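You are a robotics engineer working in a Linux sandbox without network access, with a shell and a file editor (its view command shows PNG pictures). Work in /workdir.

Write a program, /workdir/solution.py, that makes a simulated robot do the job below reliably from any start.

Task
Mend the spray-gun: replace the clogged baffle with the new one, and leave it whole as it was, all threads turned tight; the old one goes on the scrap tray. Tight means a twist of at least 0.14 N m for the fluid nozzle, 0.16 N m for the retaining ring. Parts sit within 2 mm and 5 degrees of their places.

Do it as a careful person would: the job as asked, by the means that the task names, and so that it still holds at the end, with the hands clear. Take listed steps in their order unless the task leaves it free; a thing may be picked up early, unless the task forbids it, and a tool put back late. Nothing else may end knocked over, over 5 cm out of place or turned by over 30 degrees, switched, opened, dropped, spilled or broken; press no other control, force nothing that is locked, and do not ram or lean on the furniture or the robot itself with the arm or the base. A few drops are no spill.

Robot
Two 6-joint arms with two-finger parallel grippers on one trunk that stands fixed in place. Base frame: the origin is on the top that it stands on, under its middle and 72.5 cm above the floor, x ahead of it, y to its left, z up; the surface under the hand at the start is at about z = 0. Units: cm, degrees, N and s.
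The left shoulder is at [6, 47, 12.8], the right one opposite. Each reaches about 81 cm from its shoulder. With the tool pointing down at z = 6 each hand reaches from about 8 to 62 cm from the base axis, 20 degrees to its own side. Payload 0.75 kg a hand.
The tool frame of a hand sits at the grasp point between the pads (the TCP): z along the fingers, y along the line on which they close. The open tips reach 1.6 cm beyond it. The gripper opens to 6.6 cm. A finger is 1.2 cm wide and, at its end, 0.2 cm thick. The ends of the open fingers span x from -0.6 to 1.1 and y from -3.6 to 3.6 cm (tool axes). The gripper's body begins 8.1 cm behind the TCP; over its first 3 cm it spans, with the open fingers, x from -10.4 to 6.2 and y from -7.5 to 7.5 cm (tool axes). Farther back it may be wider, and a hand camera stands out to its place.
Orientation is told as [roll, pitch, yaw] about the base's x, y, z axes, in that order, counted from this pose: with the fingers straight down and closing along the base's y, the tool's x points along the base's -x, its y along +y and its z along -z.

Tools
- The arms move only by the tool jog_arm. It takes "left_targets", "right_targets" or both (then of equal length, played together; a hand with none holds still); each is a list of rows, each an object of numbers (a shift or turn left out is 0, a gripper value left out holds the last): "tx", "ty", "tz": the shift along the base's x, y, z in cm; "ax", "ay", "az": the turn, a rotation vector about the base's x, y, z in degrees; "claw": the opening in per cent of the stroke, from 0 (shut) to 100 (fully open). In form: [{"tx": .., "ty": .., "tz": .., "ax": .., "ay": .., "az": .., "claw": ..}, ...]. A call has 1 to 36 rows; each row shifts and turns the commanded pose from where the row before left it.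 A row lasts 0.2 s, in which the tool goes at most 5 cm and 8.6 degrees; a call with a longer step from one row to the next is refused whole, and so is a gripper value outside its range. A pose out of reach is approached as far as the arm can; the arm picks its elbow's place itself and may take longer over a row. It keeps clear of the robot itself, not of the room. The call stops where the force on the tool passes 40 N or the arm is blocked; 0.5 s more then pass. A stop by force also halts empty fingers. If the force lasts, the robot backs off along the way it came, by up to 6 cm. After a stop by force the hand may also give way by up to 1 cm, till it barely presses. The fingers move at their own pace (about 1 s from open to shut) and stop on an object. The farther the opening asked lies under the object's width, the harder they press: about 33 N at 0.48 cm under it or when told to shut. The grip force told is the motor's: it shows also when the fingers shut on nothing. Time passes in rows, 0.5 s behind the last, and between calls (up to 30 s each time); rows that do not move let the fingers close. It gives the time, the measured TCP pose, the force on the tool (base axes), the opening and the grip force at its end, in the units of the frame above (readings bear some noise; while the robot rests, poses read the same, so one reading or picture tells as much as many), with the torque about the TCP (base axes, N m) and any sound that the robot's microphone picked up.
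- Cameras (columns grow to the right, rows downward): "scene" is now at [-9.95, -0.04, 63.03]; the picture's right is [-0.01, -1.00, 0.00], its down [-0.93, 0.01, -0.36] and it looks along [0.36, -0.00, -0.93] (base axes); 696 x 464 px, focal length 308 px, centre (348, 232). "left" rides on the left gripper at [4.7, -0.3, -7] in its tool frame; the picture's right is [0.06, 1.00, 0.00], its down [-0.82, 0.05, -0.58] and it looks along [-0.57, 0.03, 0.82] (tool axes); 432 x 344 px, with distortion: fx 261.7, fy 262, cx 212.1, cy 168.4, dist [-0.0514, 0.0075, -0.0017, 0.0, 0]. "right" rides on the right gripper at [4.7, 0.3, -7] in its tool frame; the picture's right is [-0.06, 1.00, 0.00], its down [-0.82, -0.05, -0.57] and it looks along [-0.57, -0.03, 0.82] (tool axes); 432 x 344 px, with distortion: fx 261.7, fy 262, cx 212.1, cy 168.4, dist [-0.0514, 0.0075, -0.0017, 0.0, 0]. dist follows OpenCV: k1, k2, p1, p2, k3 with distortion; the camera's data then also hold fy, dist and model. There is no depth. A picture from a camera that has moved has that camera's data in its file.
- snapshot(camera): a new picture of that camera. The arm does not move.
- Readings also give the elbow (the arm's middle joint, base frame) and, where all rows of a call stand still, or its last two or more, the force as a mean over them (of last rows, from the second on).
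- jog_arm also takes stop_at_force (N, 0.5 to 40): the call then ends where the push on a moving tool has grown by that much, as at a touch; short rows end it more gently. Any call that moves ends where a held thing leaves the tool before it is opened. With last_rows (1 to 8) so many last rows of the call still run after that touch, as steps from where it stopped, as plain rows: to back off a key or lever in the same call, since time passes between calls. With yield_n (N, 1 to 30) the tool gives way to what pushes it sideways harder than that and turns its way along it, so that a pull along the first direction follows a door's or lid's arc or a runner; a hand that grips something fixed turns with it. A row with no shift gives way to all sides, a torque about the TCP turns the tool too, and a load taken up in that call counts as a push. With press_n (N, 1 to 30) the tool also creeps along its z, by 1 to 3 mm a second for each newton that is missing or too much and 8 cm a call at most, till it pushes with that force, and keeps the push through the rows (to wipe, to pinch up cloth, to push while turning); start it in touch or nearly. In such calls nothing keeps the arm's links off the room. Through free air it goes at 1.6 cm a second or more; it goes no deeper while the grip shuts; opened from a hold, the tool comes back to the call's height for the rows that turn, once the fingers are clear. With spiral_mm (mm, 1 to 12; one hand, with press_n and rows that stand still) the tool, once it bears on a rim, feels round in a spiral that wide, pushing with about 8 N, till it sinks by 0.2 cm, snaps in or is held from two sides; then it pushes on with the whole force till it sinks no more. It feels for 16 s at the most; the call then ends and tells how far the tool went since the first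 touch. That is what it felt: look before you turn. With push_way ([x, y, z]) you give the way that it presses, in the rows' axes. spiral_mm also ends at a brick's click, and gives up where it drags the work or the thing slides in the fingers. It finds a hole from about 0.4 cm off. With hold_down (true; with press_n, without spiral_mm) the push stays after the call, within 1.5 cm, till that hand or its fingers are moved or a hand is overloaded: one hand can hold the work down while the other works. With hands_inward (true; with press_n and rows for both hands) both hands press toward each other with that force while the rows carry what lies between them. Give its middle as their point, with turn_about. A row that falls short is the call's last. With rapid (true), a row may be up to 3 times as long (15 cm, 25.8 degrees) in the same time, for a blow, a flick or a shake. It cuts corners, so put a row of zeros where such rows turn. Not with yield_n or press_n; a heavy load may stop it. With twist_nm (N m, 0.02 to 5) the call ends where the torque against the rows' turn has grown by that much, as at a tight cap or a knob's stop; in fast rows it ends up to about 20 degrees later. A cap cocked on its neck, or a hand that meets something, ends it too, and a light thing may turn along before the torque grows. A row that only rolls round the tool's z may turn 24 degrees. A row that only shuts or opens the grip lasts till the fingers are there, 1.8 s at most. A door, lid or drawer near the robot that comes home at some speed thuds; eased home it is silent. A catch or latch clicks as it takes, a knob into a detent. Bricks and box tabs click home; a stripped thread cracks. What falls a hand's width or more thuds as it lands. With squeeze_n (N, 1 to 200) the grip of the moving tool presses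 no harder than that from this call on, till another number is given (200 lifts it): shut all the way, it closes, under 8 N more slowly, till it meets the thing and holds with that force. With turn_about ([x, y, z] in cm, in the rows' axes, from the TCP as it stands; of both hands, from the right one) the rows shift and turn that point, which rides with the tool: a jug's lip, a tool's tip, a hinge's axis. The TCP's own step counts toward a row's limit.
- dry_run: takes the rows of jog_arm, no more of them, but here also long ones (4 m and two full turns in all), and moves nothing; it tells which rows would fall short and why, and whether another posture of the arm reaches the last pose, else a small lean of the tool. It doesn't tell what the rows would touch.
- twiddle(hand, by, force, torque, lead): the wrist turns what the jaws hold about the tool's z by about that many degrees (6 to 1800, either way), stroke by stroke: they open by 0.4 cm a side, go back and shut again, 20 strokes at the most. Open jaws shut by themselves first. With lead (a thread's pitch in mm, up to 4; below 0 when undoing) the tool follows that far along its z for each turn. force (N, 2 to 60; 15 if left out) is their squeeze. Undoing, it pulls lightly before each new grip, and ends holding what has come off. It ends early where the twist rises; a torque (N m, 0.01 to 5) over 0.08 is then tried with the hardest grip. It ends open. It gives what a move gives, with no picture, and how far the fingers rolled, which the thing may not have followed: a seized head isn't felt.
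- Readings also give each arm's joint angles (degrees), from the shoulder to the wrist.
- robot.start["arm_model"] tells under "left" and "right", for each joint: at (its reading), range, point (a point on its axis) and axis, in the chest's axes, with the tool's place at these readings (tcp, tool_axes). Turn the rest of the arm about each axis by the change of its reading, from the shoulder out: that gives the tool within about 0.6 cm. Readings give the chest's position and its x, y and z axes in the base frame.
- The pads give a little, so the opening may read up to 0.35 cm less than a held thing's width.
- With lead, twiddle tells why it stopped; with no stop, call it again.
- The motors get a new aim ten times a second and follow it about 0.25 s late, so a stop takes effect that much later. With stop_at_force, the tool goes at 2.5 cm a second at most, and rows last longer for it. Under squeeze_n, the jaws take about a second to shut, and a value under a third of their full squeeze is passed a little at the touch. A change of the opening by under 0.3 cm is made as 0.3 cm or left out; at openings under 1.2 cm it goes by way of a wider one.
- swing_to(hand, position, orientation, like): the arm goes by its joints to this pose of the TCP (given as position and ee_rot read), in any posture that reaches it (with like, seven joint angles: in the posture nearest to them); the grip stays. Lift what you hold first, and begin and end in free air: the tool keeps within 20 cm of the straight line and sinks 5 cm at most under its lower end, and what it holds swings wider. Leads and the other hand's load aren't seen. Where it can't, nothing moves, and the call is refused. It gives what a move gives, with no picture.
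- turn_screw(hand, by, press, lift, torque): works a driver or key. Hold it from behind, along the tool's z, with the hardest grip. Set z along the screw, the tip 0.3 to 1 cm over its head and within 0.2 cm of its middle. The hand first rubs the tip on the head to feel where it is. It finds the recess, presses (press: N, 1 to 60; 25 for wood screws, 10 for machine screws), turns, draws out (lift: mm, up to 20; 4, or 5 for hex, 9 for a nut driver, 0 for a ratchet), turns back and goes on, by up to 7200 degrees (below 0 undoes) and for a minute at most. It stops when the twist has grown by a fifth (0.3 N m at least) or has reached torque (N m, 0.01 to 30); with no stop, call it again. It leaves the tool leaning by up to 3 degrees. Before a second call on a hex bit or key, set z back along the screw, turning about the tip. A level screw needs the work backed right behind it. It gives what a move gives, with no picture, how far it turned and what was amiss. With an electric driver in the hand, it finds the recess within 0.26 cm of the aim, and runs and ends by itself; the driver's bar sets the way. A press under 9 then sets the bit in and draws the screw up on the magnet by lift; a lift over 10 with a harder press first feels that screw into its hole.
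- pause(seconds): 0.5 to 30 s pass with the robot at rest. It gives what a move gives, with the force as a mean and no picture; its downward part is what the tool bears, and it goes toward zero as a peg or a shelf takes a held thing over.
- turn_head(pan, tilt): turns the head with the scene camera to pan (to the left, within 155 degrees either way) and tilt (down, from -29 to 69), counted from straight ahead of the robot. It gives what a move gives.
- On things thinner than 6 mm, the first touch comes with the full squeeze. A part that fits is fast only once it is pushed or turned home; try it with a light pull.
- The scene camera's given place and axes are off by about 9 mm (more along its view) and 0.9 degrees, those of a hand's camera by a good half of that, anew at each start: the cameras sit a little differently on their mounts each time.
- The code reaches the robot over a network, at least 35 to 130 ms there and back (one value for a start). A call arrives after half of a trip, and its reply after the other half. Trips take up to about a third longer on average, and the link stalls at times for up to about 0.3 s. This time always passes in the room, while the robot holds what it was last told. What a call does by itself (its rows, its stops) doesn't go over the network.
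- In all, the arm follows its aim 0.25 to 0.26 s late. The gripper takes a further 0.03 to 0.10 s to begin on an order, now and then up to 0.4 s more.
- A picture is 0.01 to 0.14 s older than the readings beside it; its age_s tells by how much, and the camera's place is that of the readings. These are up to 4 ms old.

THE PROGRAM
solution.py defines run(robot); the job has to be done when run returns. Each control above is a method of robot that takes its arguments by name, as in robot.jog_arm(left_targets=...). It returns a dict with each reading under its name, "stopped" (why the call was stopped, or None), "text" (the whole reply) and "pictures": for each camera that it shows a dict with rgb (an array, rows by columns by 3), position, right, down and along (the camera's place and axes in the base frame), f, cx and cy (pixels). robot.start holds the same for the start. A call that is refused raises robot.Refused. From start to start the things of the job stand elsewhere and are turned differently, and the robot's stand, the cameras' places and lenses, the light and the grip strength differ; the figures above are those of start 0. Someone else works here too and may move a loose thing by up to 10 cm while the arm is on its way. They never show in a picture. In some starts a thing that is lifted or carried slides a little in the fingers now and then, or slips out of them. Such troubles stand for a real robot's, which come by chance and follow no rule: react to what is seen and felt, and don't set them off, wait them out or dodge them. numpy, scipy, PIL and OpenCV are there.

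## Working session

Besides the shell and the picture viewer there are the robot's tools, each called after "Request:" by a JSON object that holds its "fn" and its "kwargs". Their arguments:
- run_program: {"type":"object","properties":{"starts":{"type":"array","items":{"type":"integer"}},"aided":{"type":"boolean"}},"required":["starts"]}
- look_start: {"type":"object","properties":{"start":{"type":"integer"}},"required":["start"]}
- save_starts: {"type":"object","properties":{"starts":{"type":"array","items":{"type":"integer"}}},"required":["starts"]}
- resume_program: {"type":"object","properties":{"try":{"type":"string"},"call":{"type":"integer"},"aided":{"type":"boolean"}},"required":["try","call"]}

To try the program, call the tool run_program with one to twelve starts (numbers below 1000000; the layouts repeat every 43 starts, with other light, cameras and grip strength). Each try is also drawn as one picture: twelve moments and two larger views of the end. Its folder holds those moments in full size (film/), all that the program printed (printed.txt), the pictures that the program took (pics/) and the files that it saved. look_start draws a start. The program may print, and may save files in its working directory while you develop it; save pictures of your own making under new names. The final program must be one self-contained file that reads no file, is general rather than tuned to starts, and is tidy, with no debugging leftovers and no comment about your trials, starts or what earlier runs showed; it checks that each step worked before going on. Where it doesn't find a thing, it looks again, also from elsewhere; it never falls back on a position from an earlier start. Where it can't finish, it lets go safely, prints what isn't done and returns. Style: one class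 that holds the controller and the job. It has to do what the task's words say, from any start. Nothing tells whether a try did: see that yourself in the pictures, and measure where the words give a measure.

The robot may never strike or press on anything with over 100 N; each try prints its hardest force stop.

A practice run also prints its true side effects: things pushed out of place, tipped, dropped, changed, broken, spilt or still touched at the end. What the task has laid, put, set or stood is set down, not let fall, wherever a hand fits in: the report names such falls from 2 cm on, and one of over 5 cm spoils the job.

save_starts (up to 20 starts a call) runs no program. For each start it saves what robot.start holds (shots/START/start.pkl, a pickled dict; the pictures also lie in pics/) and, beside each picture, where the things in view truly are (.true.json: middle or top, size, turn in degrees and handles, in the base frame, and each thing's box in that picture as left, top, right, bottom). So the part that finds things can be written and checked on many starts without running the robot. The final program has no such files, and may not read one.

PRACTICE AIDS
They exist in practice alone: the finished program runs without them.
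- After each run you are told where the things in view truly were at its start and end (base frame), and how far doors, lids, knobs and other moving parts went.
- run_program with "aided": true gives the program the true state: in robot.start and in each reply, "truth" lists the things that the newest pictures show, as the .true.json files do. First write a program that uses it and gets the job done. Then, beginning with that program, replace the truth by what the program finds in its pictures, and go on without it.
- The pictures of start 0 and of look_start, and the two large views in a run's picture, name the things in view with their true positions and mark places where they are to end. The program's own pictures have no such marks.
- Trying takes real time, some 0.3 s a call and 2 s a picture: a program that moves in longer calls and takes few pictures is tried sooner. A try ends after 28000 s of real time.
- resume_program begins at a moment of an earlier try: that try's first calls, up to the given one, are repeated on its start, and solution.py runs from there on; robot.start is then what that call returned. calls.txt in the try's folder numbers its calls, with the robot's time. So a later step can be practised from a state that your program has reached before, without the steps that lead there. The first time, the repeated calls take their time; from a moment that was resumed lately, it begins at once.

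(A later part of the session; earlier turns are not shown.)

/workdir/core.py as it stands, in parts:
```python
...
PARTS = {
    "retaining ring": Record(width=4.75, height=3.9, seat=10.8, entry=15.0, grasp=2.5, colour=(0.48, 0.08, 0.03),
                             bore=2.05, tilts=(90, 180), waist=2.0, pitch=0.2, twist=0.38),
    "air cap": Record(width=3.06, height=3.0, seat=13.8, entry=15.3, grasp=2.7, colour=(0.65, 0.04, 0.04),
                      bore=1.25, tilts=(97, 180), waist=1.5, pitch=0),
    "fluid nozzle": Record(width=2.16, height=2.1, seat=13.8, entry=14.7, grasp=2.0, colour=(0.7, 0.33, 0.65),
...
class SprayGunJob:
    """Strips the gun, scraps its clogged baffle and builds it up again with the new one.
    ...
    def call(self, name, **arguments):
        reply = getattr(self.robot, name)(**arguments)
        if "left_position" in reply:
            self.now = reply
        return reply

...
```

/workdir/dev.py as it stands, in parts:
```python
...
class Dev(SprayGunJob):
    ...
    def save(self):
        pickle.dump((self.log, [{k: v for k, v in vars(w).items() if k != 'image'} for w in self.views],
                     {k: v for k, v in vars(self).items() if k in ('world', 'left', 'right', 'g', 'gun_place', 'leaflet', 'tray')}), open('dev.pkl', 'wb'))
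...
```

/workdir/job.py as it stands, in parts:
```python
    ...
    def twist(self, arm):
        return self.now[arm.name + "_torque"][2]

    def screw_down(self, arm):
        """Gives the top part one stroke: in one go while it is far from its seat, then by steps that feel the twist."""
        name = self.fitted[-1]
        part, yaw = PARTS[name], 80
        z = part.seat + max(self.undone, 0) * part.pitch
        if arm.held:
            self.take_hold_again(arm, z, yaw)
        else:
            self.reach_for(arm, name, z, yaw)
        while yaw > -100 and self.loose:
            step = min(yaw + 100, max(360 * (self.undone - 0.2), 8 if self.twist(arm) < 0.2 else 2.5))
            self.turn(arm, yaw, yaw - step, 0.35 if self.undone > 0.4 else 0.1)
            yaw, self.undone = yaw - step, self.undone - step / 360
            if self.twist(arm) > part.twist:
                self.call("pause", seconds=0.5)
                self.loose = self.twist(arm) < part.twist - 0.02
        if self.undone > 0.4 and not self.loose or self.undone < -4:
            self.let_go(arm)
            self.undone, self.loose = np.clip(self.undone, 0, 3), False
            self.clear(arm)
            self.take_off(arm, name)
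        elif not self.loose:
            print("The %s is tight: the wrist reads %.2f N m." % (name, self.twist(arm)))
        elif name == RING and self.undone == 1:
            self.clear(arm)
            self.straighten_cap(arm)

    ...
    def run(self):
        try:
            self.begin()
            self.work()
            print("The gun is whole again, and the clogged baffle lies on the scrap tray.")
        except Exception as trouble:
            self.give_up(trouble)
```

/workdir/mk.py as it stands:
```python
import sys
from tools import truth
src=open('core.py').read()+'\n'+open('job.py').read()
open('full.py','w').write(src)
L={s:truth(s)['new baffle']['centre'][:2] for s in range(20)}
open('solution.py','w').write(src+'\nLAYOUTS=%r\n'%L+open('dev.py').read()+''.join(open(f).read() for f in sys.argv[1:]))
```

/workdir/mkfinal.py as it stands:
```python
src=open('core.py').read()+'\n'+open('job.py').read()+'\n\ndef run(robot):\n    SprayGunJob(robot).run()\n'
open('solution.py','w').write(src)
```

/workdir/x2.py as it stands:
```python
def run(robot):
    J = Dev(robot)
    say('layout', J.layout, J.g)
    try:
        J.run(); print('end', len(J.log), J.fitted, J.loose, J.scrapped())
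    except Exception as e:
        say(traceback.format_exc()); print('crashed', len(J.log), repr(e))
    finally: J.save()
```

```bash
cd /workdir; python3 - <<'E'
s=open('job.py').read()
old='''        part, yaw = PARTS[name], 80
        z = part.seat + max(self.undone, 0) * part.pitch
'''
new='''        part, yaw, peaks = PARTS[name], 80, 0
        z = part.seat + max(self.undone, 0) * part.pitch
'''
assert old in s; s=s.replace(old,new)
old='''                self.call("pause", seconds=0.5)
                self.loose = self.twist(arm) < part.twist - 0.02
'''
new='''                self.call("pause", seconds=0.5)
                peaks += 1
                self.loose = self.twist(arm) < part.twist - 0.015 * min(peaks, 4)
'''
assert old in s; s=s.replace(old,new)
open('job.py','w').write(s)
open('mkfinal.py','w').write('''src=open('core.py').read().rstrip()+'\\n\\n'+open('job.py').read().rstrip()+'\\n\\n\\ndef run(robot):\\n    SprayGunJob(robot).run()\\n'
open('solution.py','w').write(src)
''')
E
python3 mkfinal.py; awk 'length>120' solution.py; python3 -c "import solution"; diff final_v1.py solution.py; cp solution.py final_v2.py; python3 -m pyflakes solution.py 2>&1 | head; grep -n "open(\|truth\|pickle" solution.py
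```

```text
536d535
< 
656c655,657
<         top, guesses = self.plan(view, 1.5), [] if self.tray is None else [self.tray]
---
>         """Its last place is preferred to places that fit about as well."""
>         top, found = self.plan(view, 1.5), []
>         guesses = [] if self.tray is None else [(self.tray, 0.5, 0.05), (self.tray, 1.5, 0)]
660,663c661,666
<             guesses += [self.rigid((*centre, 0), (0, 0, yaw + turn)) for turn in (0, 90)]
<         found = [self.measure(view, solids, guess, (1.5, 1.5, 0.2, 0.5, 0.5, 6)) for guess in guesses]
<         place, score = max(found, key=lambda f: f[1], default=(None, 0))
<         if score > 0.6:
---
>             guesses += [(self.rigid((*centre, 0), (0, 0, yaw + turn)), 1.5, 0) for turn in (0, 90)]
>         for guess, spread, credit in guesses:
>             place, score = self.measure(view, solids, guess, (spread, spread, 0.2, 0.5, 0.5, 6))
>             found += [(score + credit, place)] * bool(score > 0.6)
>         if found:
>             place = max(found, key=lambda f: f[0])[1]
665c668
<         return score > 0.6
---
>         return bool(found)
877c880
<             ways = [(abs(turn) / 90 + abs(lean) / 8, usual + turn * arm.hand, lean)
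---
>             ways = [(abs(turn) / 90 + abs(lean) / 8 + 2 * (name == CAP and turn < 0), usual + turn * arm.hand, lean)
1161a1165
>         """Looks at the tray from where the baffle doesn't hide its far end, and sets the baffle down in it."""
1164c1168
<         self.travel(arm, self.carrying(arm, before[:3, 3] + (0, 0, 10), 60))
---
>         self.travel(arm, self.upright(before[:3, 3] + (2.5, 4.3, 18), 60))
1168c1172,1175
<         elif norm((self.tray - before)[:2, 3]) < 2.5:
---
>         elif norm((self.tray - before)[:2, 3]) > 2.5 and self.misses < 3:
>             self.misses += 1
>         else:
>             self.travel(arm, self.carrying(arm, self.tray[:3, 3] + (0, 0, 6), 60))
1229c1236
<         part, yaw = PARTS[name], 80
---
>         part, yaw, peaks = PARTS[name], 80, 0
1241c1248,1249
<                 self.loose = self.twist(arm) < part.twist - 0.02
---
>                 peaks += 1
>                 self.loose = self.twist(arm) < part.twist - 0.015 * min(peaks, 4)
python3.13: No module named pyflakes
```

Request:
{"fn": "run_program", "kwargs": {"starts": [31,32,33,34,35,36,37,38,39,40,41,42]}}

```text
start 31: the program ran to its end; ended at 878 s after 603 calls; force stops 0; side effects: none; picture: runs/029_start31/film.png
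truly, at the start (base frame, cm): new baffle middle [13.4, 27.7, 0.6], turned -95.0 degrees; air cap middle [12.0, 9.0, 15.3], turned -90.0 degrees; retaining ring middle [12.0, 9.0, 12.7], turned -90.0 degrees; scrap tray middle [7.0, -26.0, 1.4], turned -17.0 degrees; leaflet middle [40.8, 4.1, 13.3], turned -100.0 degrees
truly, at the end (base frame, cm): air cap middle [12.0, 9.0, 15.3], turned -90.0 degrees; fluid nozzle middle [12.0, 9.0, 14.9], turned 123.0 degrees; retaining ring middle [12.0, 9.0, 12.7], turned 103.0 degrees; clogged baffle middle [6.6, -26.3, 1.0], turned -108.0 degrees; scrap tray middle [7.0, -26.0, 1.4], turned -17.0 degrees
The fluid nozzle is tight: the wrist reads 0.32 N m.
The retaining ring is tight: the wrist reads 0.75 N m.
The gun is whole again, and the clogged baffle lies on the scrap tray.

start 32: the program ran to its end; ended at 569 s after 404 calls; force stops 0; side effects: none; picture: runs/029_start32/film.png
truly, at the start (base frame, cm): new baffle middle [15.0, 16.2, 0.6], turned -59.0 degrees; air cap middle [17.0, 4.0, 15.3], turned -90.0 degrees; retaining ring middle [17.0, 4.0, 12.7], turned -90.0 degrees; scrap tray middle [10.2, -16.8, 1.4], turned -13.0 degrees; leaflet middle [41.9, -4.6, 13.3], turned -71.0 degrees
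truly, at the end (base frame, cm): new baffle middle [15.0, 16.2, 0.6], turned -59.0 degrees; seal ring middle [31.1, 29.9, 0.4], turned -90.0 degrees; air cap middle [23.1, 24.1, 1.5], turned -90.0 degrees; fluid nozzle middle [-8.9, 16.2, 1.1], turned 112.0 degrees; retaining ring middle [3.1, 17.3, 1.9], turned 103.0 degrees; clogged baffle middle [17.0, 4.0, 12.4], turned -90.0 degrees; scrap tray middle [10.2, -16.8, 1.4], turned -13.0 degrees
Trying again: the fingers didn't get the clogged baffle.
Trying again: the fingers didn't get the clogged baffle.
Trying again: the fingers didn't get the clogged baffle.
Trying again: the fingers didn't get the clogged baffle.
Trying again: the fingers didn't get the clogged baffle.
Trying again: the fingers didn't get the clogged baffle.
Trying again: the fingers didn't get the clogged baffle.
Trying again: the fingers didn't get the clogged baffle.
Giving up: the fingers didn't get the clogged baffle.
Not done: the clogged baffle isn't on the scrap tray.
Not done: the new baffle isn't on the gun.
Not done: the seal ring isn't on the gun.
Not done: the fluid nozzle isn't on the gun.
Not done: the air cap isn't on the gun.
Not done: the retaining ring isn't on the gun.

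start 33: the program ran to its end; ended at 877 s after 580 calls; force stops 0; side effects: none; picture: runs/029_start33/film.png
truly, at the start (base frame, cm): new baffle middle [1.7, 8.1, 0.6], turned 65.0 degrees; air cap middle [12.0, 9.0, 15.3], turned -90.0 degrees; retaining ring middle [12.0, 9.0, 12.7], turned -90.0 degrees; scrap tray middle [13.6, -21.1, 1.4], turned 96.0 degrees; leaflet middle [49.2, -4.4, 13.3], turned -90.0 degrees
truly, at the end (base frame, cm): air cap middle [12.0, 9.0, 15.3], turned -89.0 degrees; fluid nozzle middle [12.0, 9.0, 14.9], turned 109.0 degrees; retaining ring middle [12.0, 9.0, 12.7], turned 104.0 degrees; clogged baffle middle [13.7, -21.4, 1.0], turned -107.0 degrees; scrap tray middle [13.6, -21.1, 1.4], turned 96.0 degrees
The fluid nozzle is tight: the wrist reads 0.32 N m.
The retaining ring is tight: the wrist reads 0.59 N m.
The gun is whole again, and the clogged baffle lies on the scrap tray.

start 34: the program ran to its end; ended at 9 s after 9 calls; force stops 0; side effects: none; picture: runs/029_start34/film.png
truly, at the start (base frame, cm): new baffle middle [33.1, 1.9, 0.6], turned 125.0 degrees; air cap middle [27.0, -6.0, 15.3], turned -90.0 degrees; fluid nozzle middle [27.0, -6.0, 14.8], turned -90.0 degrees; retaining ring middle [27.0, -6.0, 12.7], turned -90.0 degrees; scrap tray middle [9.1, -15.9, 1.4], turned 143.0 degrees; leaflet middle [52.2, -0.3, 13.3], turned -104.0 degrees
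truly, at the end (base frame, cm): new baffle middle [33.1, 1.9, 0.6], turned 125.0 degrees; air cap middle [27.0, -6.0, 15.3], turned -90.0 degrees; retaining ring middle [27.0, -6.0, 12.7], turned -90.0 degrees; scrap tray middle [9.1, -15.9, 1.4], turned 143.0 degrees
Giving up: there is no clear way.
Not done: the clogged baffle isn't on the scrap tray.
Not done: the new baffle isn't on the gun.

start 35: the program ran to its end; ended at 905 s after 635 calls; force stops 0; side effects: none; picture: runs/029_start35/film.png
truly, at the start (base frame, cm): new baffle middle [2.0, 23.0, 0.6], turned 161.0 degrees; air cap middle [17.0, 9.0, 15.3], turned -90.0 degrees; retaining ring middle [17.0, 9.0, 12.7], turned -90.0 degrees; scrap tray middle [23.1, -11.1, 1.4], turned 47.0 degrees; leaflet middle [49.7, 19.5, 13.3], turned -84.0 degrees
truly, at the end (base frame, cm): air cap middle [17.0, 9.0, 15.3], turned -88.0 degrees; fluid nozzle middle [17.0, 9.0, 14.9], turned 124.0 degrees; retaining ring middle [17.0, 9.0, 12.7], turned 103.0 degrees; clogged baffle middle [22.8, -11.3, 1.0], turned -107.0 degrees; scrap tray middle [23.1, -11.1, 1.4], turned 47.0 degrees; leaflet middle [49.7, 19.5, 13.3], turned -84.0 degrees
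The fluid nozzle is tight: the wrist reads 0.31 N m.
The retaining ring is tight: the wrist reads 0.67 N m.
The gun is whole again, and the clogged baffle lies on the scrap tray.

start 36: the program ran to its end; ended at 925 s after 627 calls; force stops 0; side effects: none; picture: runs/029_start36/film.png
truly, at the start (base frame, cm): new baffle middle [3.4, 22.0, 0.6], turned 123.0 degrees; air cap middle [12.0, 9.0, 15.3], turned -90.0 degrees; retaining ring middle [12.0, 9.0, 12.7], turned -90.0 degrees; scrap tray middle [18.6, -24.0, 1.4], turned 164.0 degrees; leaflet middle [42.9, 10.4, 13.3], turned -81.0 degrees
truly, at the end (base frame, cm): air cap middle [12.0, 9.0, 15.3], turned -91.0 degrees; fluid nozzle middle [12.0, 9.0, 14.8], turned 105.0 degrees; retaining ring middle [12.0, 9.0, 12.7], turned 90.0 degrees; clogged baffle middle [18.2, -24.4, 1.0], turned -109.0 degrees; scrap tray middle [18.7, -23.9, 1.4], turned 164.0 degrees; leaflet middle [42.9, 10.4, 13.3], turned -81.0 degrees
The fluid nozzle is tight: the wrist reads 0.34 N m.
The retaining ring is tight: the wrist reads 0.72 N m.
The gun is whole again, and the clogged baffle lies on the scrap tray.

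start 37: the program ran to its end; ended at 914 s after 632 calls; force stops 0; side effects: none; picture: runs/029_start37/film.png
truly, at the start (base frame, cm): new baffle middle [10.3, 14.6, 0.6], turned 76.0 degrees; air cap middle [22.0, 9.0, 15.3], turned -90.0 degrees; retaining ring middle [22.0, 9.0, 12.7], turned -90.0 degrees; scrap tray middle [10.4, -16.7, 1.4], turned 40.0 degrees; leaflet middle [43.2, 8.5, 13.3], turned -101.0 degrees
truly, at the end (base frame, cm): air cap middle [22.0, 9.0, 15.3], turned -90.0 degrees; fluid nozzle middle [22.0, 9.0, 14.9], turned 124.0 degrees; retaining ring middle [22.0, 9.0, 12.7], turned 105.0 degrees; clogged baffle middle [10.5, -17.1, 1.0], turned -108.0 degrees; scrap tray middle [10.4, -16.8, 1.4], turned 40.0 degrees; leaflet middle [43.2, 8.5, 13.3], turned -101.0 degrees
The fluid nozzle is tight: the wrist reads 0.33 N m.
The retaining ring is tight: the wrist reads 0.53 N m.
The gun is whole again, and the clogged baffle lies on the scrap tray.

start 38: the program ran to its end; ended at 893 s after 604 calls; force stops 0; side effects: none; picture: runs/029_start38/film.png
truly, at the start (base frame, cm): new baffle middle [14.9, 16.3, 0.6], turned 147.0 degrees; air cap middle [22.0, 9.0, 15.3], turned -90.0 degrees; retaining ring middle [22.0, 9.0, 12.7], turned -90.0 degrees; scrap tray middle [21.6, -21.5, 1.4], turned -140.0 degrees; leaflet middle [53.0, 15.9, 13.3], turned -87.0 degrees
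truly, at the end (base frame, cm): air cap middle [22.0, 8.9, 15.3], turned -92.0 degrees; fluid nozzle middle [22.0, 9.0, 14.9], turned 109.0 degrees; retaining ring middle [22.0, 9.0, 12.7], turned 105.0 degrees; clogged baffle middle [21.4, -21.7, 1.0], turned -109.0 degrees; scrap tray middle [21.6, -21.5, 1.4], turned -140.0 degrees
The fluid nozzle is tight: the wrist reads 0.29 N m.
The retaining ring is tight: the wrist reads 0.70 N m.
The gun is whole again, and the clogged baffle lies on the scrap tray.

start 39: the program ran to its end; ended at 1056 s after 681 calls; force stops 0; side effects: none; picture: runs/029_start39/film.png
truly, at the start (base frame, cm): new baffle middle [10.0, 7.8, 0.6], turned -43.0 degrees; air cap middle [17.0, -1.0, 15.3], turned -90.0 degrees; retaining ring middle [17.0, -1.0, 12.7], turned -90.0 degrees; scrap tray middle [4.6, -19.6, 1.4], turned 97.0 degrees; leaflet middle [41.1, -5.4, 13.3], turned -80.0 degrees
truly, at the end (base frame, cm): air cap middle [17.0, -1.0, 15.3], turned -89.0 degrees; fluid nozzle middle [17.0, -1.0, 14.8], turned 107.0 degrees; retaining ring middle [17.0, -1.0, 12.7], turned 103.0 degrees; clogged baffle middle [4.4, -19.6, 1.0], turned -108.0 degrees; scrap tray middle [4.6, -19.5, 1.4], turned 97.0 degrees
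Trying again: there is no clear way.
The fluid nozzle is tight: the wrist reads 0.35 N m.
The retaining ring is tight: the wrist reads 0.65 N m.
The gun is whole again, and the clogged baffle lies on the scrap tray.

start 40: the program ran to its end; ended at 956 s after 633 calls; force stops 0; side effects: none; picture: runs/029_start40/film.png
truly, at the start (base frame, cm): new baffle middle [30.1, 12.7, 0.6], turned 70.0 degrees; air cap middle [22.0, 9.0, 15.3], turned -90.0 degrees; retaining ring middle [22.0, 9.0, 12.7], turned -90.0 degrees; scrap tray middle [13.2, -16.2, 1.4], turned 145.0 degrees; leaflet middle [51.5, 18.8, 13.3], turned -106.0 degrees
truly, at the end (base frame, cm): air cap middle [22.0, 9.0, 15.3], turned -90.0 degrees; fluid nozzle middle [22.0, 9.0, 14.9], turned 123.0 degrees; retaining ring middle [22.0, 9.0, 12.7], turned 105.0 degrees; clogged baffle middle [12.9, -16.2, 1.0], turned -105.0 degrees; scrap tray middle [13.2, -16.2, 1.4], turned 145.0 degrees; leaflet middle [51.5, 18.8, 13.3], turned -106.0 degrees
The fluid nozzle is tight: the wrist reads 0.32 N m.
The retaining ring is tight: the wrist reads 0.59 N m.
The gun is whole again, and the clogged baffle lies on the scrap tray.

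start 41: the program ran to its end; ended at 891 s after 590 calls; force stops 0; side effects: none; picture: runs/029_start41/film.png
truly, at the start (base frame, cm): new baffle middle [28.9, 33.0, 0.6], turned -15.0 degrees; air cap middle [22.0, 9.0, 15.3], turned -90.0 degrees; retaining ring middle [22.0, 9.0, 12.7], turned -90.0 degrees; scrap tray middle [11.0, -24.4, 1.4], turned -135.0 degrees; leaflet middle [54.8, 13.3, 13.3], turned -93.0 degrees
truly, at the end (base frame, cm): air cap middle [22.0, 9.0, 15.3], turned -92.0 degrees; fluid nozzle middle [22.0, 9.0, 14.9], turned 108.0 degrees; retaining ring middle [22.0, 9.0, 12.7], turned 104.0 degrees; clogged baffle middle [10.5, -24.8, 1.0], turned -106.0 degrees; scrap tray middle [11.0, -24.4, 1.4], turned -135.0 degrees
The fluid nozzle is tight: the wrist reads 0.32 N m.
The retaining ring is tight: the wrist reads 0.67 N m.
The gun is whole again, and the clogged baffle lies on the scrap tray.

start 42: the program ran to its end; ended at 913 s after 630 calls; force stops 0; side effects: none; picture: runs/029_start42/film.png
truly, at the start (base frame, cm): new baffle middle [18.5, 24.3, 0.6], turned -52.0 degrees; air cap middle [27.0, 9.0, 15.3], turned -90.0 degrees; fluid nozzle middle [27.0, 9.0, 14.8], turned -90.0 degrees; retaining ring middle [27.0, 9.0, 12.7], turned -90.0 degrees; scrap tray middle [20.1, -24.2, 1.4], turned 91.0 degrees; leaflet middle [51.5, 15.8, 13.3], turned -74.0 degrees
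truly, at the end (base frame, cm): air cap middle [27.1, 9.0, 15.3], turned -91.0 degrees; fluid nozzle middle [27.0, 9.0, 14.9], turned 123.0 degrees; retaining ring middle [27.0, 9.0, 12.7], turned 105.0 degrees; clogged baffle middle [20.0, -24.7, 1.0], turned -110.0 degrees; scrap tray middle [20.1, -24.2, 1.4], turned 91.0 degrees; leaflet middle [51.5, 15.8, 13.3], turned -74.0 degrees
The fluid nozzle is tight: the wrist reads 0.37 N m.
The retaining ring is tight: the wrist reads 0.37 N m.
The gun is whole again, and the clogged baffle lies on the scrap tray.
```

View /workdir/runs/029_start32/film.png

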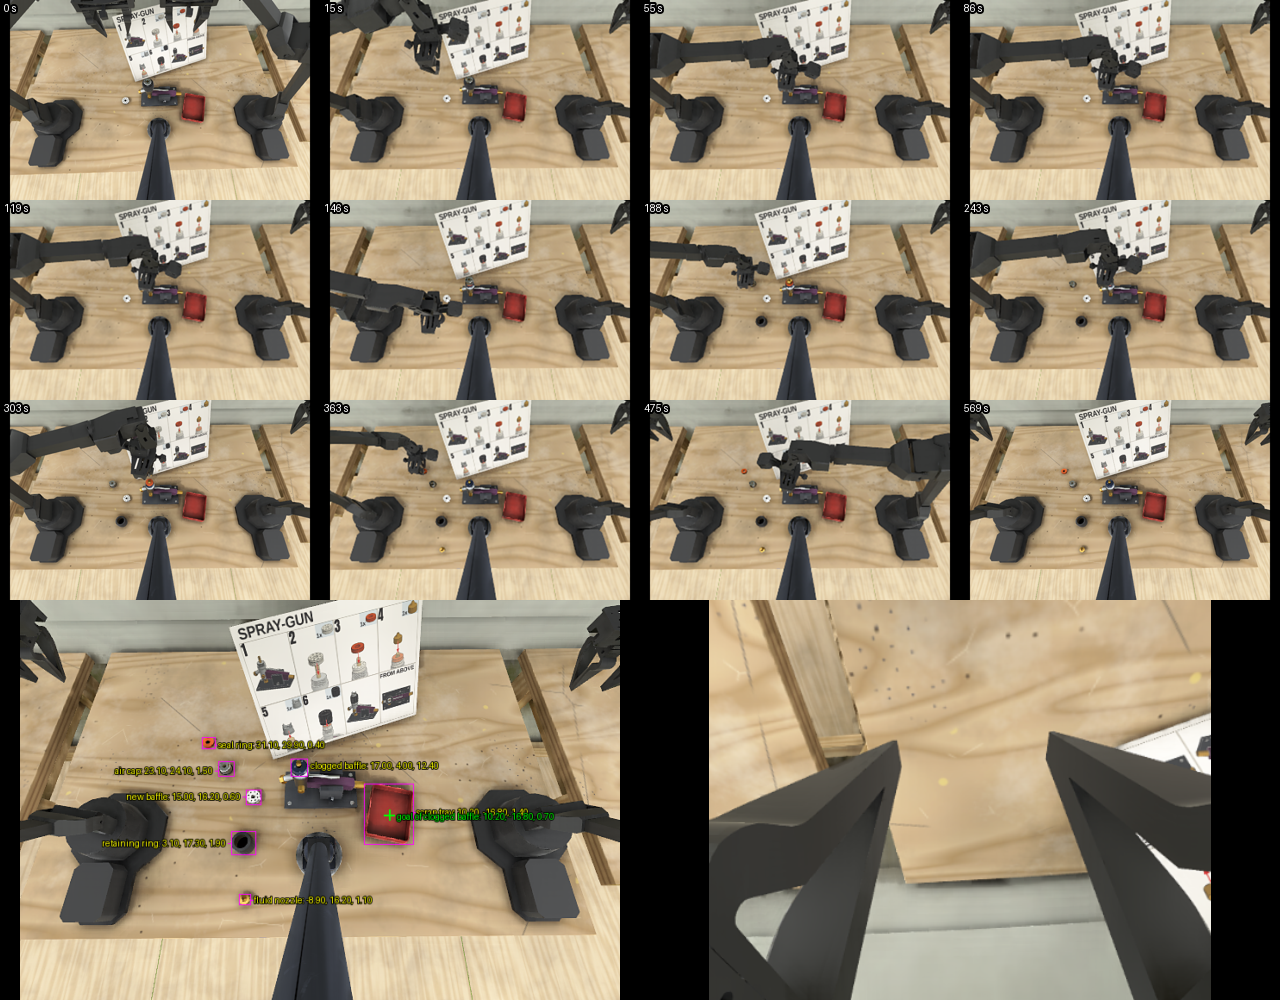

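```bash
cd /workdir; cat runs/029_start34/calls.txt | cut -c1-220; ls runs/029_start32/pics | tr '\n' ' '; sed -n 215,275p runs/029_start32/calls.txt | cut -c1-260
```

```text
1 1.0 s jog_arm
2 3.4 s jog_arm
3 4.9 s turn_head
4 5.0 s snapshot
5 6.7 s turn_head
6 6.7 s snapshot
7 8.3 s turn_head
8 8.4 s snapshot
9 8.8 s snapshot
000_left.json 000_left.png 000_right.json 000_right.png 000_scene.json 000_scene.png 005_scene.json 005_scene.png 007_scene.json 007_scene.png 009_left.json 009_left.png 010_right.json 010_right.png 013_left.json 013_left.png 015_left.json 015_left.png 018_left.json 018_left.png 020_left.json 020_left.png 023_left.json 023_left.png 025_left.json 025_left.png 027_left.json 027_left.png 089_left.json 089_left.png 090_scene.json 090_scene.png 093_left.json 093_left.png 095_left.json 095_left.png 108_left.json 108_left.png 111_left.json 111_left.png 113_left.json 113_left.png 123_left.json 123_left.png 124_scene.json 124_scene.png 126_left.json 126_left.png 128_left.json 128_left.png 141_left.json 141_left.png 144_left.json 144_left.png 146_left.json 146_left.png 209_left.json 209_left.png 210_scene.json 210_scene.png 212_left.json 212_left.png 214_left.json 214_left.png 227_left.json 227_left.png 230_left.json 230_left.png 243_left.json 243_left.png 244_scene.json 244_scene.png 246_left.json 246_left.png 248_left.json 248_left.png 261_left.json 261_left.png 264_right.json 264_right.png 266_right.json 266_right.png 268_right.json 268_right.png 270_right.json 270_right.png 272_right.json 272_right.png 284_right.json 284_right.png 286_right.json 286_right.png 288_right.json 288_right.png 290_right.json 290_right.png 292_right.json 292_right.png 304_right.json 304_right.png 306_right.json 306_right.png 308_right.json 308_right.png 310_right.json 310_right.png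 312_right.json 312_right.png 331_right.json 331_right.png 333_right.json 333_right.png 335_right.json 335_right.png 337_right.json 337_right.png 340_right.json 340_right.png 348_right.json 348_right.png 350_right.json 350_right.png 352_right.json 352_right.png 354_right.json 354_right.png 356_right.json 356_right.png 365_right.json 365_right.png 367_right.json 367_right.png 369_right.json 369_right.png 371_right.json 371_right.png 373_right.json 373_right.png 386_right.json 386_right.png 388_right.json 388_right.png 390_right.json 390_right.png 392_right.json 392_right.png 394_right.json 394_right.png 403_right.json 403_right.png 405_right.json 405_right.png 408_right.json 408_right.png 410_right.json 410_right.png 412_right.json 412_right.png 425_right.json 425_right.png 427_right.json 427_right.png 429_right.json 429_right.png 431_right.json 431_right.png 433_right.json 433_right.png 215 351.9 s snapshot
216 354.3 s jog_arm
217 354.4 s snapshot
218 356.2 s jog_arm
219 356.9 s jog_arm
220 357.7 s jog_arm
221 358.6 s jog_arm
222 359.4 s jog_arm
223 360.1 s jog_arm
224 360.9 s jog_arm
225 361.6 s jog_arm
226 362.4 s jog_arm
227 363.4 s jog_arm
228 365.2 s jog_arm
229 365.2 s snapshot
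230 369.2 s jog_arm
231 372.8 s jog_arm
232 372.9 s snapshot
233 375.4 s jog_arm
234 375.4 s snapshot
235 377.2 s jog_arm
236 377.3 s snapshot
237 379.2 s jog_arm
238 379.2 s snapshot
239 381.1 s jog_arm
240 381.1 s snapshot
241 383.2 s jog_arm
242 384.0 s jog_arm
243 384.8 s jog_arm
244 385.6 s jog_arm
245 386.3 s jog_arm
246 387.3 s jog_arm
247 388.1 s jog_arm
248 389.4 s jog_arm
249 391.8 s jog_arm
250 394.2 s jog_arm
251 394.3 s snapshot
252 396.6 s jog_arm
253 396.6 s snapshot
254 398.4 s jog_arm
255 398.5 s snapshot
256 400.4 s jog_arm
257 400.4 s snapshot
258 402.3 s jog_arm
259 402.3 s snapshot
260 404.5 s jog_arm
261 405.2 s jog_arm
262 406.0 s jog_arm
263 406.8 s jog_arm
264 407.6 s jog_arm
265 408.7 s jog_arm
266 409.5 s jog_arm
267 410.4 s jog_arm
268 412.8 s jog_arm
269 415.2 s jog_arm
270 415.3 s snapshot
271 417.6 s jog_arm
272 417.7 s snapshot
273 419.5 s jog_arm
274 419.6 s snapshot
275 421.4 s jog_arm
```

```bash
cd /workdir; python3 - <<'E'
from PIL import Image
import numpy as np
n=['264','266','268','270','272','284','290','292','312']
ims=[np.array(Image.open(f'runs/029_start32/pics/{k}_right.png').convert('RGB'))[::-1,::-1] for k in n]
Image.fromarray(np.vstack([np.hstack(ims[i:i+3]) for i in (0,3,6)])).save('tmp/a.png')
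E
python3 mk.py x2.py
```

```text
(no output)
```

View /workdir/tmp/a.png

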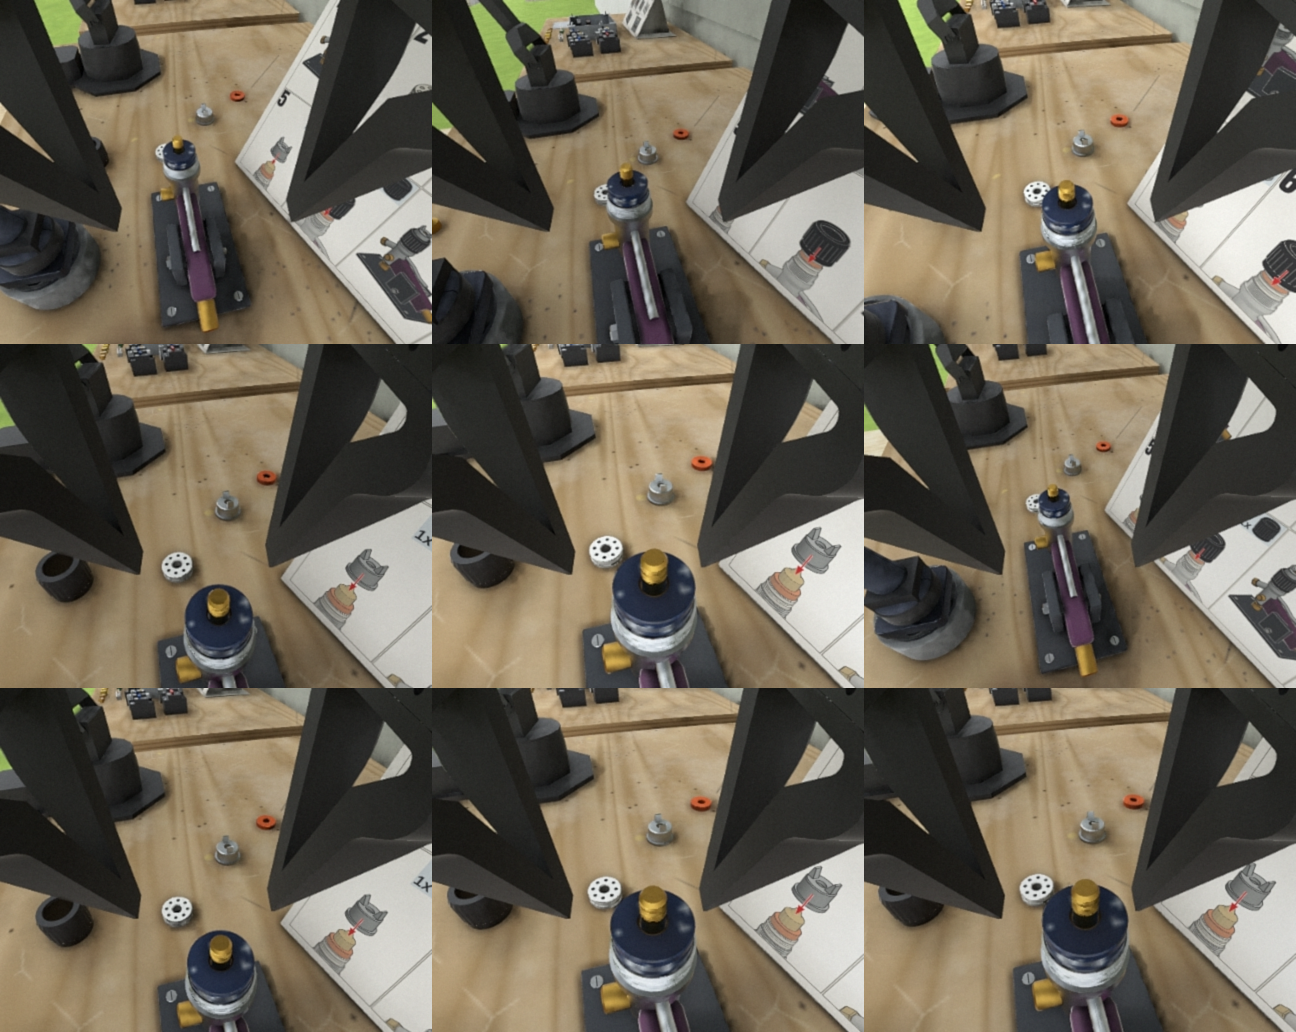

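Request:
{"fn": "run_program", "kwargs": {"starts": [32,34,39], "aided": true}}

```text
start 32: the program ran to its end; ended at 890 s after 626 calls; force stops 0; side effects: none; picture: runs/030_start32/film.png
truly, at the start (base frame, cm): new baffle middle [15.0, 16.2, 0.6], turned -59.0 degrees; air cap middle [17.0, 4.0, 15.3], turned -90.0 degrees; retaining ring middle [17.0, 4.0, 12.7], turned -90.0 degrees; scrap tray middle [10.2, -16.8, 1.4], turned -13.0 degrees; leaflet middle [41.9, -4.6, 13.3], turned -71.0 degrees
truly, at the end (base frame, cm): air cap middle [17.0, 4.0, 15.3], turned -90.0 degrees; fluid nozzle middle [17.0, 4.0, 14.9], turned 123.0 degrees; retaining ring middle [17.0, 4.0, 12.7], turned 88.0 degrees; clogged baffle middle [10.0, -17.0, 1.0], turned -109.0 degrees; scrap tray middle [10.2, -16.8, 1.4], turned -13.0 degrees
The fluid nozzle is tight: the wrist reads 0.33 N m.
The retaining ring is tight: the wrist reads 0.68 N m.
The gun is whole again, and the clogged baffle lies on the scrap tray.
end 626 ['new baffle', 'seal ring', 'fluid nozzle', 'air cap', 'retaining ring'] False True

start 34: the program ran to its end; ended at 9 s after 9 calls; force stops 0; side effects: none; picture: runs/030_start34/film.png
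truly, at the start (base frame, cm): new baffle middle [33.1, 1.9, 0.6], turned 125.0 degrees; air cap middle [27.0, -6.0, 15.3], turned -90.0 degrees; fluid nozzle middle [27.0, -6.0, 14.8], turned -90.0 degrees; retaining ring middle [27.0, -6.0, 12.7], turned -90.0 degrees; scrap tray middle [9.1, -15.9, 1.4], turned 143.0 degrees; leaflet middle [52.2, -0.3, 13.3], turned -104.0 degrees
truly, at the end (base frame, cm): new baffle middle [33.1, 1.9, 0.6], turned 125.0 degrees; air cap middle [27.0, -6.0, 15.3], turned -90.0 degrees; retaining ring middle [27.0, -6.0, 12.7], turned -90.0 degrees; scrap tray middle [9.1, -15.9, 1.4], turned 143.0 degrees
Giving up: there is no clear way.
Not done: the clogged baffle isn't on the scrap tray.
Not done: the new baffle isn't on the gun.
end 9 ['clogged baffle', 'seal ring', 'fluid nozzle', 'air cap', 'retaining ring'] False False

start 39: the program ran to its end; ended at 959 s after 641 calls; force stops 0; side effects: none; picture: runs/030_start39/film.png
truly, at the start (base frame, cm): new baffle middle [10.0, 7.8, 0.6], turned -43.0 degrees; air cap middle [17.0, -1.0, 15.3], turned -90.0 degrees; retaining ring middle [17.0, -1.0, 12.7], turned -90.0 degrees; scrap tray middle [4.6, -19.6, 1.4], turned 97.0 degrees; leaflet middle [41.1, -5.4, 13.3], turned -80.0 degrees
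truly, at the end (base frame, cm): air cap middle [17.0, -1.0, 15.3], turned -90.0 degrees; fluid nozzle middle [17.0, -1.0, 14.9], turned 108.0 degrees; retaining ring middle [17.0, -1.0, 12.7], turned 103.0 degrees; clogged baffle middle [4.3, -19.7, 1.0], turned -105.0 degrees; scrap tray middle [4.6, -19.6, 1.4], turned 97.0 degrees
The fluid nozzle is tight: the wrist reads 0.33 N m.
The retaining ring is tight: the wrist reads 0.66 N m.
The gun is whole again, and the clogged baffle lies on the scrap tray.
end 641 ['new baffle', 'seal ring', 'fluid nozzle', 'air cap', 'retaining ring'] False True
```

```bash
cd /workdir; grep -n -A32 "> take_off_baffle" runs/030_start32/log.txt | cut -c1-240; cat runs/030_start34/log.txt | cut -c1-200 | head -40; sed -n 236,404p runs/029_start32/calls.txt | awk '{printf "%s:%s:%s ", $1,$2,substr($4,1,1)}'
```

```text
155: 219  357.2  > take_off_baffle
156- 220  361.3    travel [ 7.58 39.47 30.  ] -> None p [ 7.32 39.55 30.24] zax [ 0.47 -0.17] yaw 0.1 F [0.4, -1.2, -3.5] Tz -0.01 gap 4.47 0.0
157- 220  361.3    > calibrate [((0, -15, 26), 80, 5), ((0, -10, 22), 80, 15)]
158- 221  364.9      travel [  0. -15.  26.] -> None p [ -0.03 -14.98  25.07] zax [0.25 3.71] yaw 80.0 F [-1.8, -6.3, -4.7] Tz -0.01 gap 6.6 0.0
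159- 222  364.9      sight 36 True [0.7] change [ 0.57  0.7   0.3   0.03 -0.98  1.24] at [  0.54 -14.28  25.37]
160- 223  367.0      travel [  0. -10.  22.] -> None p [ 0.12 -9.98 22.07] zax [ 2.54 14.65] yaw 80.0 F [0.6, 1.0, 3.0] Tz 0.03 gap 6.6 0.0
161- 224  367.0      sight 37 True [0.72] change [-0.09  0.08 -0.05 -0.02  0.08 -0.  ] at [ 0.03 -9.9  22.02]
162- 224  367.0    > calibrate [((0, -5, 21), 80, 10)]
163- 225  368.8      travel [ 0. -5. 21.] -> None p [-0.02 -5.28 20.66] zax [1.66 9.16] yaw 79.9 F [-1.2, -8.7, -4.5] Tz 0.02 gap 6.6 0.0
164- 226  368.8      sight 38 True [0.67] change [-0.02  0.15 -0.07 -0.24  0.01  0.04] at [-0.04 -5.13 20.59]
165- 226  368.8    > take_off clogged baffle 80 10
166- 227  370.6      travel [ 0.02  0.09 20.  ] 4.9 -> None p [ 0.07  0.17 19.61] zax [1.71 9.13] yaw 79.8 F [-1.7, -11.2, -4.2] Tz 0.0 gap 4.89 0.0
167- 228  370.6      sight 39 True [0.68] change [ 0.04  0.09 -0.16 -0.05  0.07  0.11] at [ 0.11  0.27 19.45]
168- 230  372.5      sight 40 True [0.63] change [ 0.02  0.02 -0.06 -0.11  0.11 -0.03] at [ 0.09  0.33 15.52]
169- 231  374.5      sink_to [ 0.02  0.09 14.12] -> None p [-0.04  0.06 14.  ] zax [1.51 9.68] yaw 80.1 F [2.8, 11.1, 1.2] Tz -0.01 gap 4.89 0.0
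170- 231  374.5      trim True 0 [-0.06 -0.04  0.03 -0.12  0.21  0.11]
171- 233  376.4      close_on clogged baffle [ 0.   0.  11.8] -> None p [-0.06  0.03 13.8 ] zax [1.46 9.79] yaw 79.9 F [2.2, 5.9, 1.1] Tz -0.02 gap 3.22 32.7
172- 233  376.4      > take_deeper
173- 238  381.2        lower [-0.1   0.05 13.21] 0.15 -> True p [-0.12 -0.02 13.5 ] zax [ 1.35 10.12] yaw 79.8 F [-0.2, -1.4, 12.6] Tz -0.16 gap 3.51 0.0
174- 242  384.4        close_on clogged baffle [ 0.   0.  11.8] -> None p [-0.08 -0.09 13.72] zax [ 1.48 10.39] yaw 79.9 F [2.5, 9.9, 4.5] Tz 0.01 gap 3.2 33.1
175- 245  388.8      hold 41 clogged baffle [0.84, 0.85] in hand [ 0.06 -0.01  2.13] ax [-10.48   1.16] gap 3.2 est [-0.1  -0.07 19.37] yaw 4.0 true [-0.1 -0.3] 19.60 yaw -90.0 tilt 0
176- 245  388.8  > scrap
177- 245  388.8    > survey
178- 246  388.8      find_tray True [0.83, 0.84, 0.5, 0.83]
179- 246  388.8      locate 42 scene new baffle [0.84, 0.82] (array([-2.17, 12.33,  0.  ]), -1, 0) true [-2.  12.2] 0.00 yaw -59.0 tilt 0
180- 246  388.8      locate 42 scene retaining ring [0.85] (array([-14.02,  13.46,  -0.22]), 10, 0) true [-13.8  13.4] 0.00 yaw 103.0 tilt 0
181- 246  388.8      locate 42 scene air cap [0.76, 0.64, 0.56] (array([ 5.73, 20.09, -0.06]), -3, 0) true [ 6.  20.1] 0.00 yaw -90.0 tilt 0
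182- 246  388.8      locate 42 scene fluid nozzle [0.68] (array([-26.26,  12.2 ,  -0.23]), 11, 0) true [-25.9  12.3] 0.00 yaw 112.0 tilt 0
183- 246  388.8      locate 42 scene seal ring [0.83] (array([14.  , 26.07, -0.  ]), -2, 0) true [14.2 25.7] 0.00 yaw -89.0 tilt 0
184- 247  393.5    travel [ -4.29 -16.58  18.  ] -> None p [ -4.43 -16.39  18.42] zax [0.16 0.8 ] yaw 60.0 F [0.3, 2.5, 2.4] Tz 0.01 gap 3.2 32.6
185- 248  393.5    hold 43 clogged baffle [0.63, 0.63] in hand [ 0.07 -0.01  2.14] ax [-10.24   1.16] gap 3.2 est [ -4.45 -16.42  16.29] yaw -15.6 true [ -4.6 -16.5] 16.10 yaw -110.0 tilt 10
186- 248  393.5    find_tray True [0.85, 0.85, 0.75, 0.85]
187- 249  397.6    travel [ -6.73 -21.15   8.11] -> None p [ -6.77 -21.18   8.64] zax [ 4.02 10.08] yaw 60.4 F [-0.4, 0.8, 3.1] Tz -0.05 gap 3.2 33.2
layout 18 [27. -6.  0.]
   0    0.0  > begin
   4    4.9    find_gun True [0.87, 0.52]
   5    6.7    > survey
   6    6.7      find_tray True [0.43, 0.89]
   6    6.7      locate 1 scene new baffle [0.82, 0.81] (array([6.11, 7.93, 0.  ]), 22, 0) true [6.1 7.9] 0.00 yaw 125.0 tilt 0
   8    8.4    calibrate_mount  -> True p [-4.07 50.45 32.18] zax [-0.2  0.2] yaw -0.1 F [3.4, 0.6, 2.3] Tz 0.02 gap 6.61 0.0
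   9    8.4    calibrate_mount  -> True p [ -4.07 -37.71  32.45] zax [-0.1  0.4] yaw -0.0 F [3.4, 1.5, 2.8] Tz -0.08 gap 6.61 0.0
   9    8.4    > calibrate [((0, 9, 27), -90, 0), ((0, 4, 22.5), -90, 0), ((-4, 0, 23), 0, 0), ((0, -3, 21.5), 80, 0), ((0, 2, 20.5), -90, 0)]
   9    8.4  > give_up there is no clear way
   9    8.4    > recover
   9    8.4    > recover
236:377.3:s 237:379.2:j 238:379.2:s 239:381.1:j 240:381.1:s 241:383.2:j 242:384.0:j 243:384.8:j 244:385.6:j 245:386.3:j 246:387.3:j 247:388.1:j 248:389.4:j 249:391.8:j 250:394.2:j 251:394.3:s 252:396.6:j 253:396.6:s 254:398.4:j 255:398.5:s 256:400.4:j 257:400.4:s 258:402.3:j 259:402.3:s 260:404.5:j 261:405.2:j 262:406.0:j 263:406.8:j 264:407.6:j 265:408.7:j 266:409.5:j 267:410.4:j 268:412.8:j 269:415.2:j 270:415.3:s 271:417.6:j 272:417.7:s 273:419.5:j 274:419.6:s 275:421.4:j 276:421.4:s 277:423.3:j 278:423.4:s 279:425.4:j 280:426.2:j 281:427.0:j 282:427.7:j 283:428.6:j 284:429.4:j 285:430.1:j 286:430.9:j 287:431.7:j 288:432.4:j 289:433.4:j 290:434.2:j 291:435.4:j 292:436.1:j 293:437.1:j 294:439.4:j 295:441.9:j 296:441.9:s 297:444.3:j 298:444.3:s 299:446.2:j 300:446.2:s 301:448.1:j 302:448.1:s 303:450.0:j 304:450.0:s 305:452.2:j 306:453.0:j 307:454.4:j 308:455.2:j 309:456.6:j 310:459.0:j 311:461.4:j 312:461.4:s 313:463.8:j 314:463.8:s 315:465.7:j 316:465.7:s 317:467.6:j 318:467.6:s 319:469.5:j 320:469.6:s 321:472.8:j 322:473.6:j 323:474.6:j 324:475.3:j 325:476.3:j 326:478.7:j 327:481.1:j 328:481.1:s 329:483.4:j 330:483.5:s 331:485.3:j 332:485.4:s 333:487.2:j 334:487.3:s 335:489.1:j 336:489.2:s 337:491.3:j 338:492.1:j 339:492.8:j 340:493.6:j 341:494.4:j 342:495.1:j 343:496.1:j 344:496.9:j 345:498.3:j 346:500.6:j 347:503.0:j 348:503.1:s 349:505.4:j 350:505.4:s 351:507.2:j 352:507.3:s 353:509.1:j 354:509.2:s 355:511.0:j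 356:511.1:s 357:513.2:j 358:513.9:j 359:514.7:j 360:515.9:j 361:516.6:j 362:518.0:j 363:520.4:j 364:522.8:j 365:522.9:s 366:525.2:j 367:525.2:s 368:527.0:j 369:527.1:s 370:528.9:j 371:529.0:s 372:530.8:j 373:530.8:s 374:532.8:j 375:533.6:j 376:534.4:j 377:535.1:j 378:535.9:j 379:536.7:j 380:537.4:j 381:538.4:j 382:539.2:j 383:540.1:j 384:542.5:j 385:544.9:j 386:545.0:s 387:547.2:j 388:547.3:s 389:549.1:j 390:549.2:s 391:551.0:j 392:551.0:s 393:552.8:j 394:552.9:s 395:554.8:j 396:555.6:j 397:556.4:j 398:557.1:j 399:557.9:j 400:559.8:j 401:560.5:j 402:561.9:j 403:564.3:j 404:568.9:j 
```

```bash
cd /workdir; cat > solution.py <<'E'
def run(robot):
    s = robot.start
    print({k: v for k, v in s.items() if k.startswith('right') or k in ('time_s', 'stopped')})
    robot.snapshot(camera='right')
E
```

```text
(no output)
```

Request:
{"fn": "resume_program", "kwargs": {"try": "029_start32", "call": 247}}

```text
start 32: the program ran to its end; ended at 388 s after 1 calls; force stops 0; side effects: gun body is still touched; picture: runs/031_start32/film.png
truly, at the start (base frame, cm): new baffle middle [15.0, 16.2, 0.6], turned -59.0 degrees; air cap middle [17.0, 4.0, 15.3], turned -90.0 degrees; retaining ring middle [17.0, 4.0, 12.7], turned -90.0 degrees; scrap tray middle [10.2, -16.8, 1.4], turned -13.0 degrees; leaflet middle [41.9, -4.6, 13.3], turned -71.0 degrees
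truly, at the end (base frame, cm): new baffle middle [15.0, 16.2, 0.6], turned -59.0 degrees; seal ring middle [31.1, 29.9, 0.4], turned -90.0 degrees; air cap middle [23.1, 24.1, 1.5], turned -90.0 degrees; fluid nozzle middle [-8.9, 16.2, 1.1], turned 112.0 degrees; retaining ring middle [3.1, 17.3, 1.9], turned 103.0 degrees; clogged baffle middle [17.0, 4.0, 12.4], turned -90.0 degrees; scrap tray middle [10.2, -16.8, 1.4], turned -13.0 degrees; leaflet middle [41.9, -4.6, 13.3], turned -71.0 degrees
{'stopped': None, 'time_s': 388.1, 'right_position': [17.2, 3.93, 13.39], 'right_ee_rot': [0.3, -9.7, 77.8], 'right_ft_force': [0.9, 6.1, 4.0], 'right_torque': [-0.35, -0.23, -0.04], 'right_finger_gap': 3.64, 'right_grasp_force': 33.0, 'right_joint angles': [77.4, 27.2, 0.0, 69.8, 0.4, 73.3, -0.5], 'right_elbow': [10.1, -28.41, 36.8], "right joints allow a turn about the tool's z of": [170.0, -170.0]}
```

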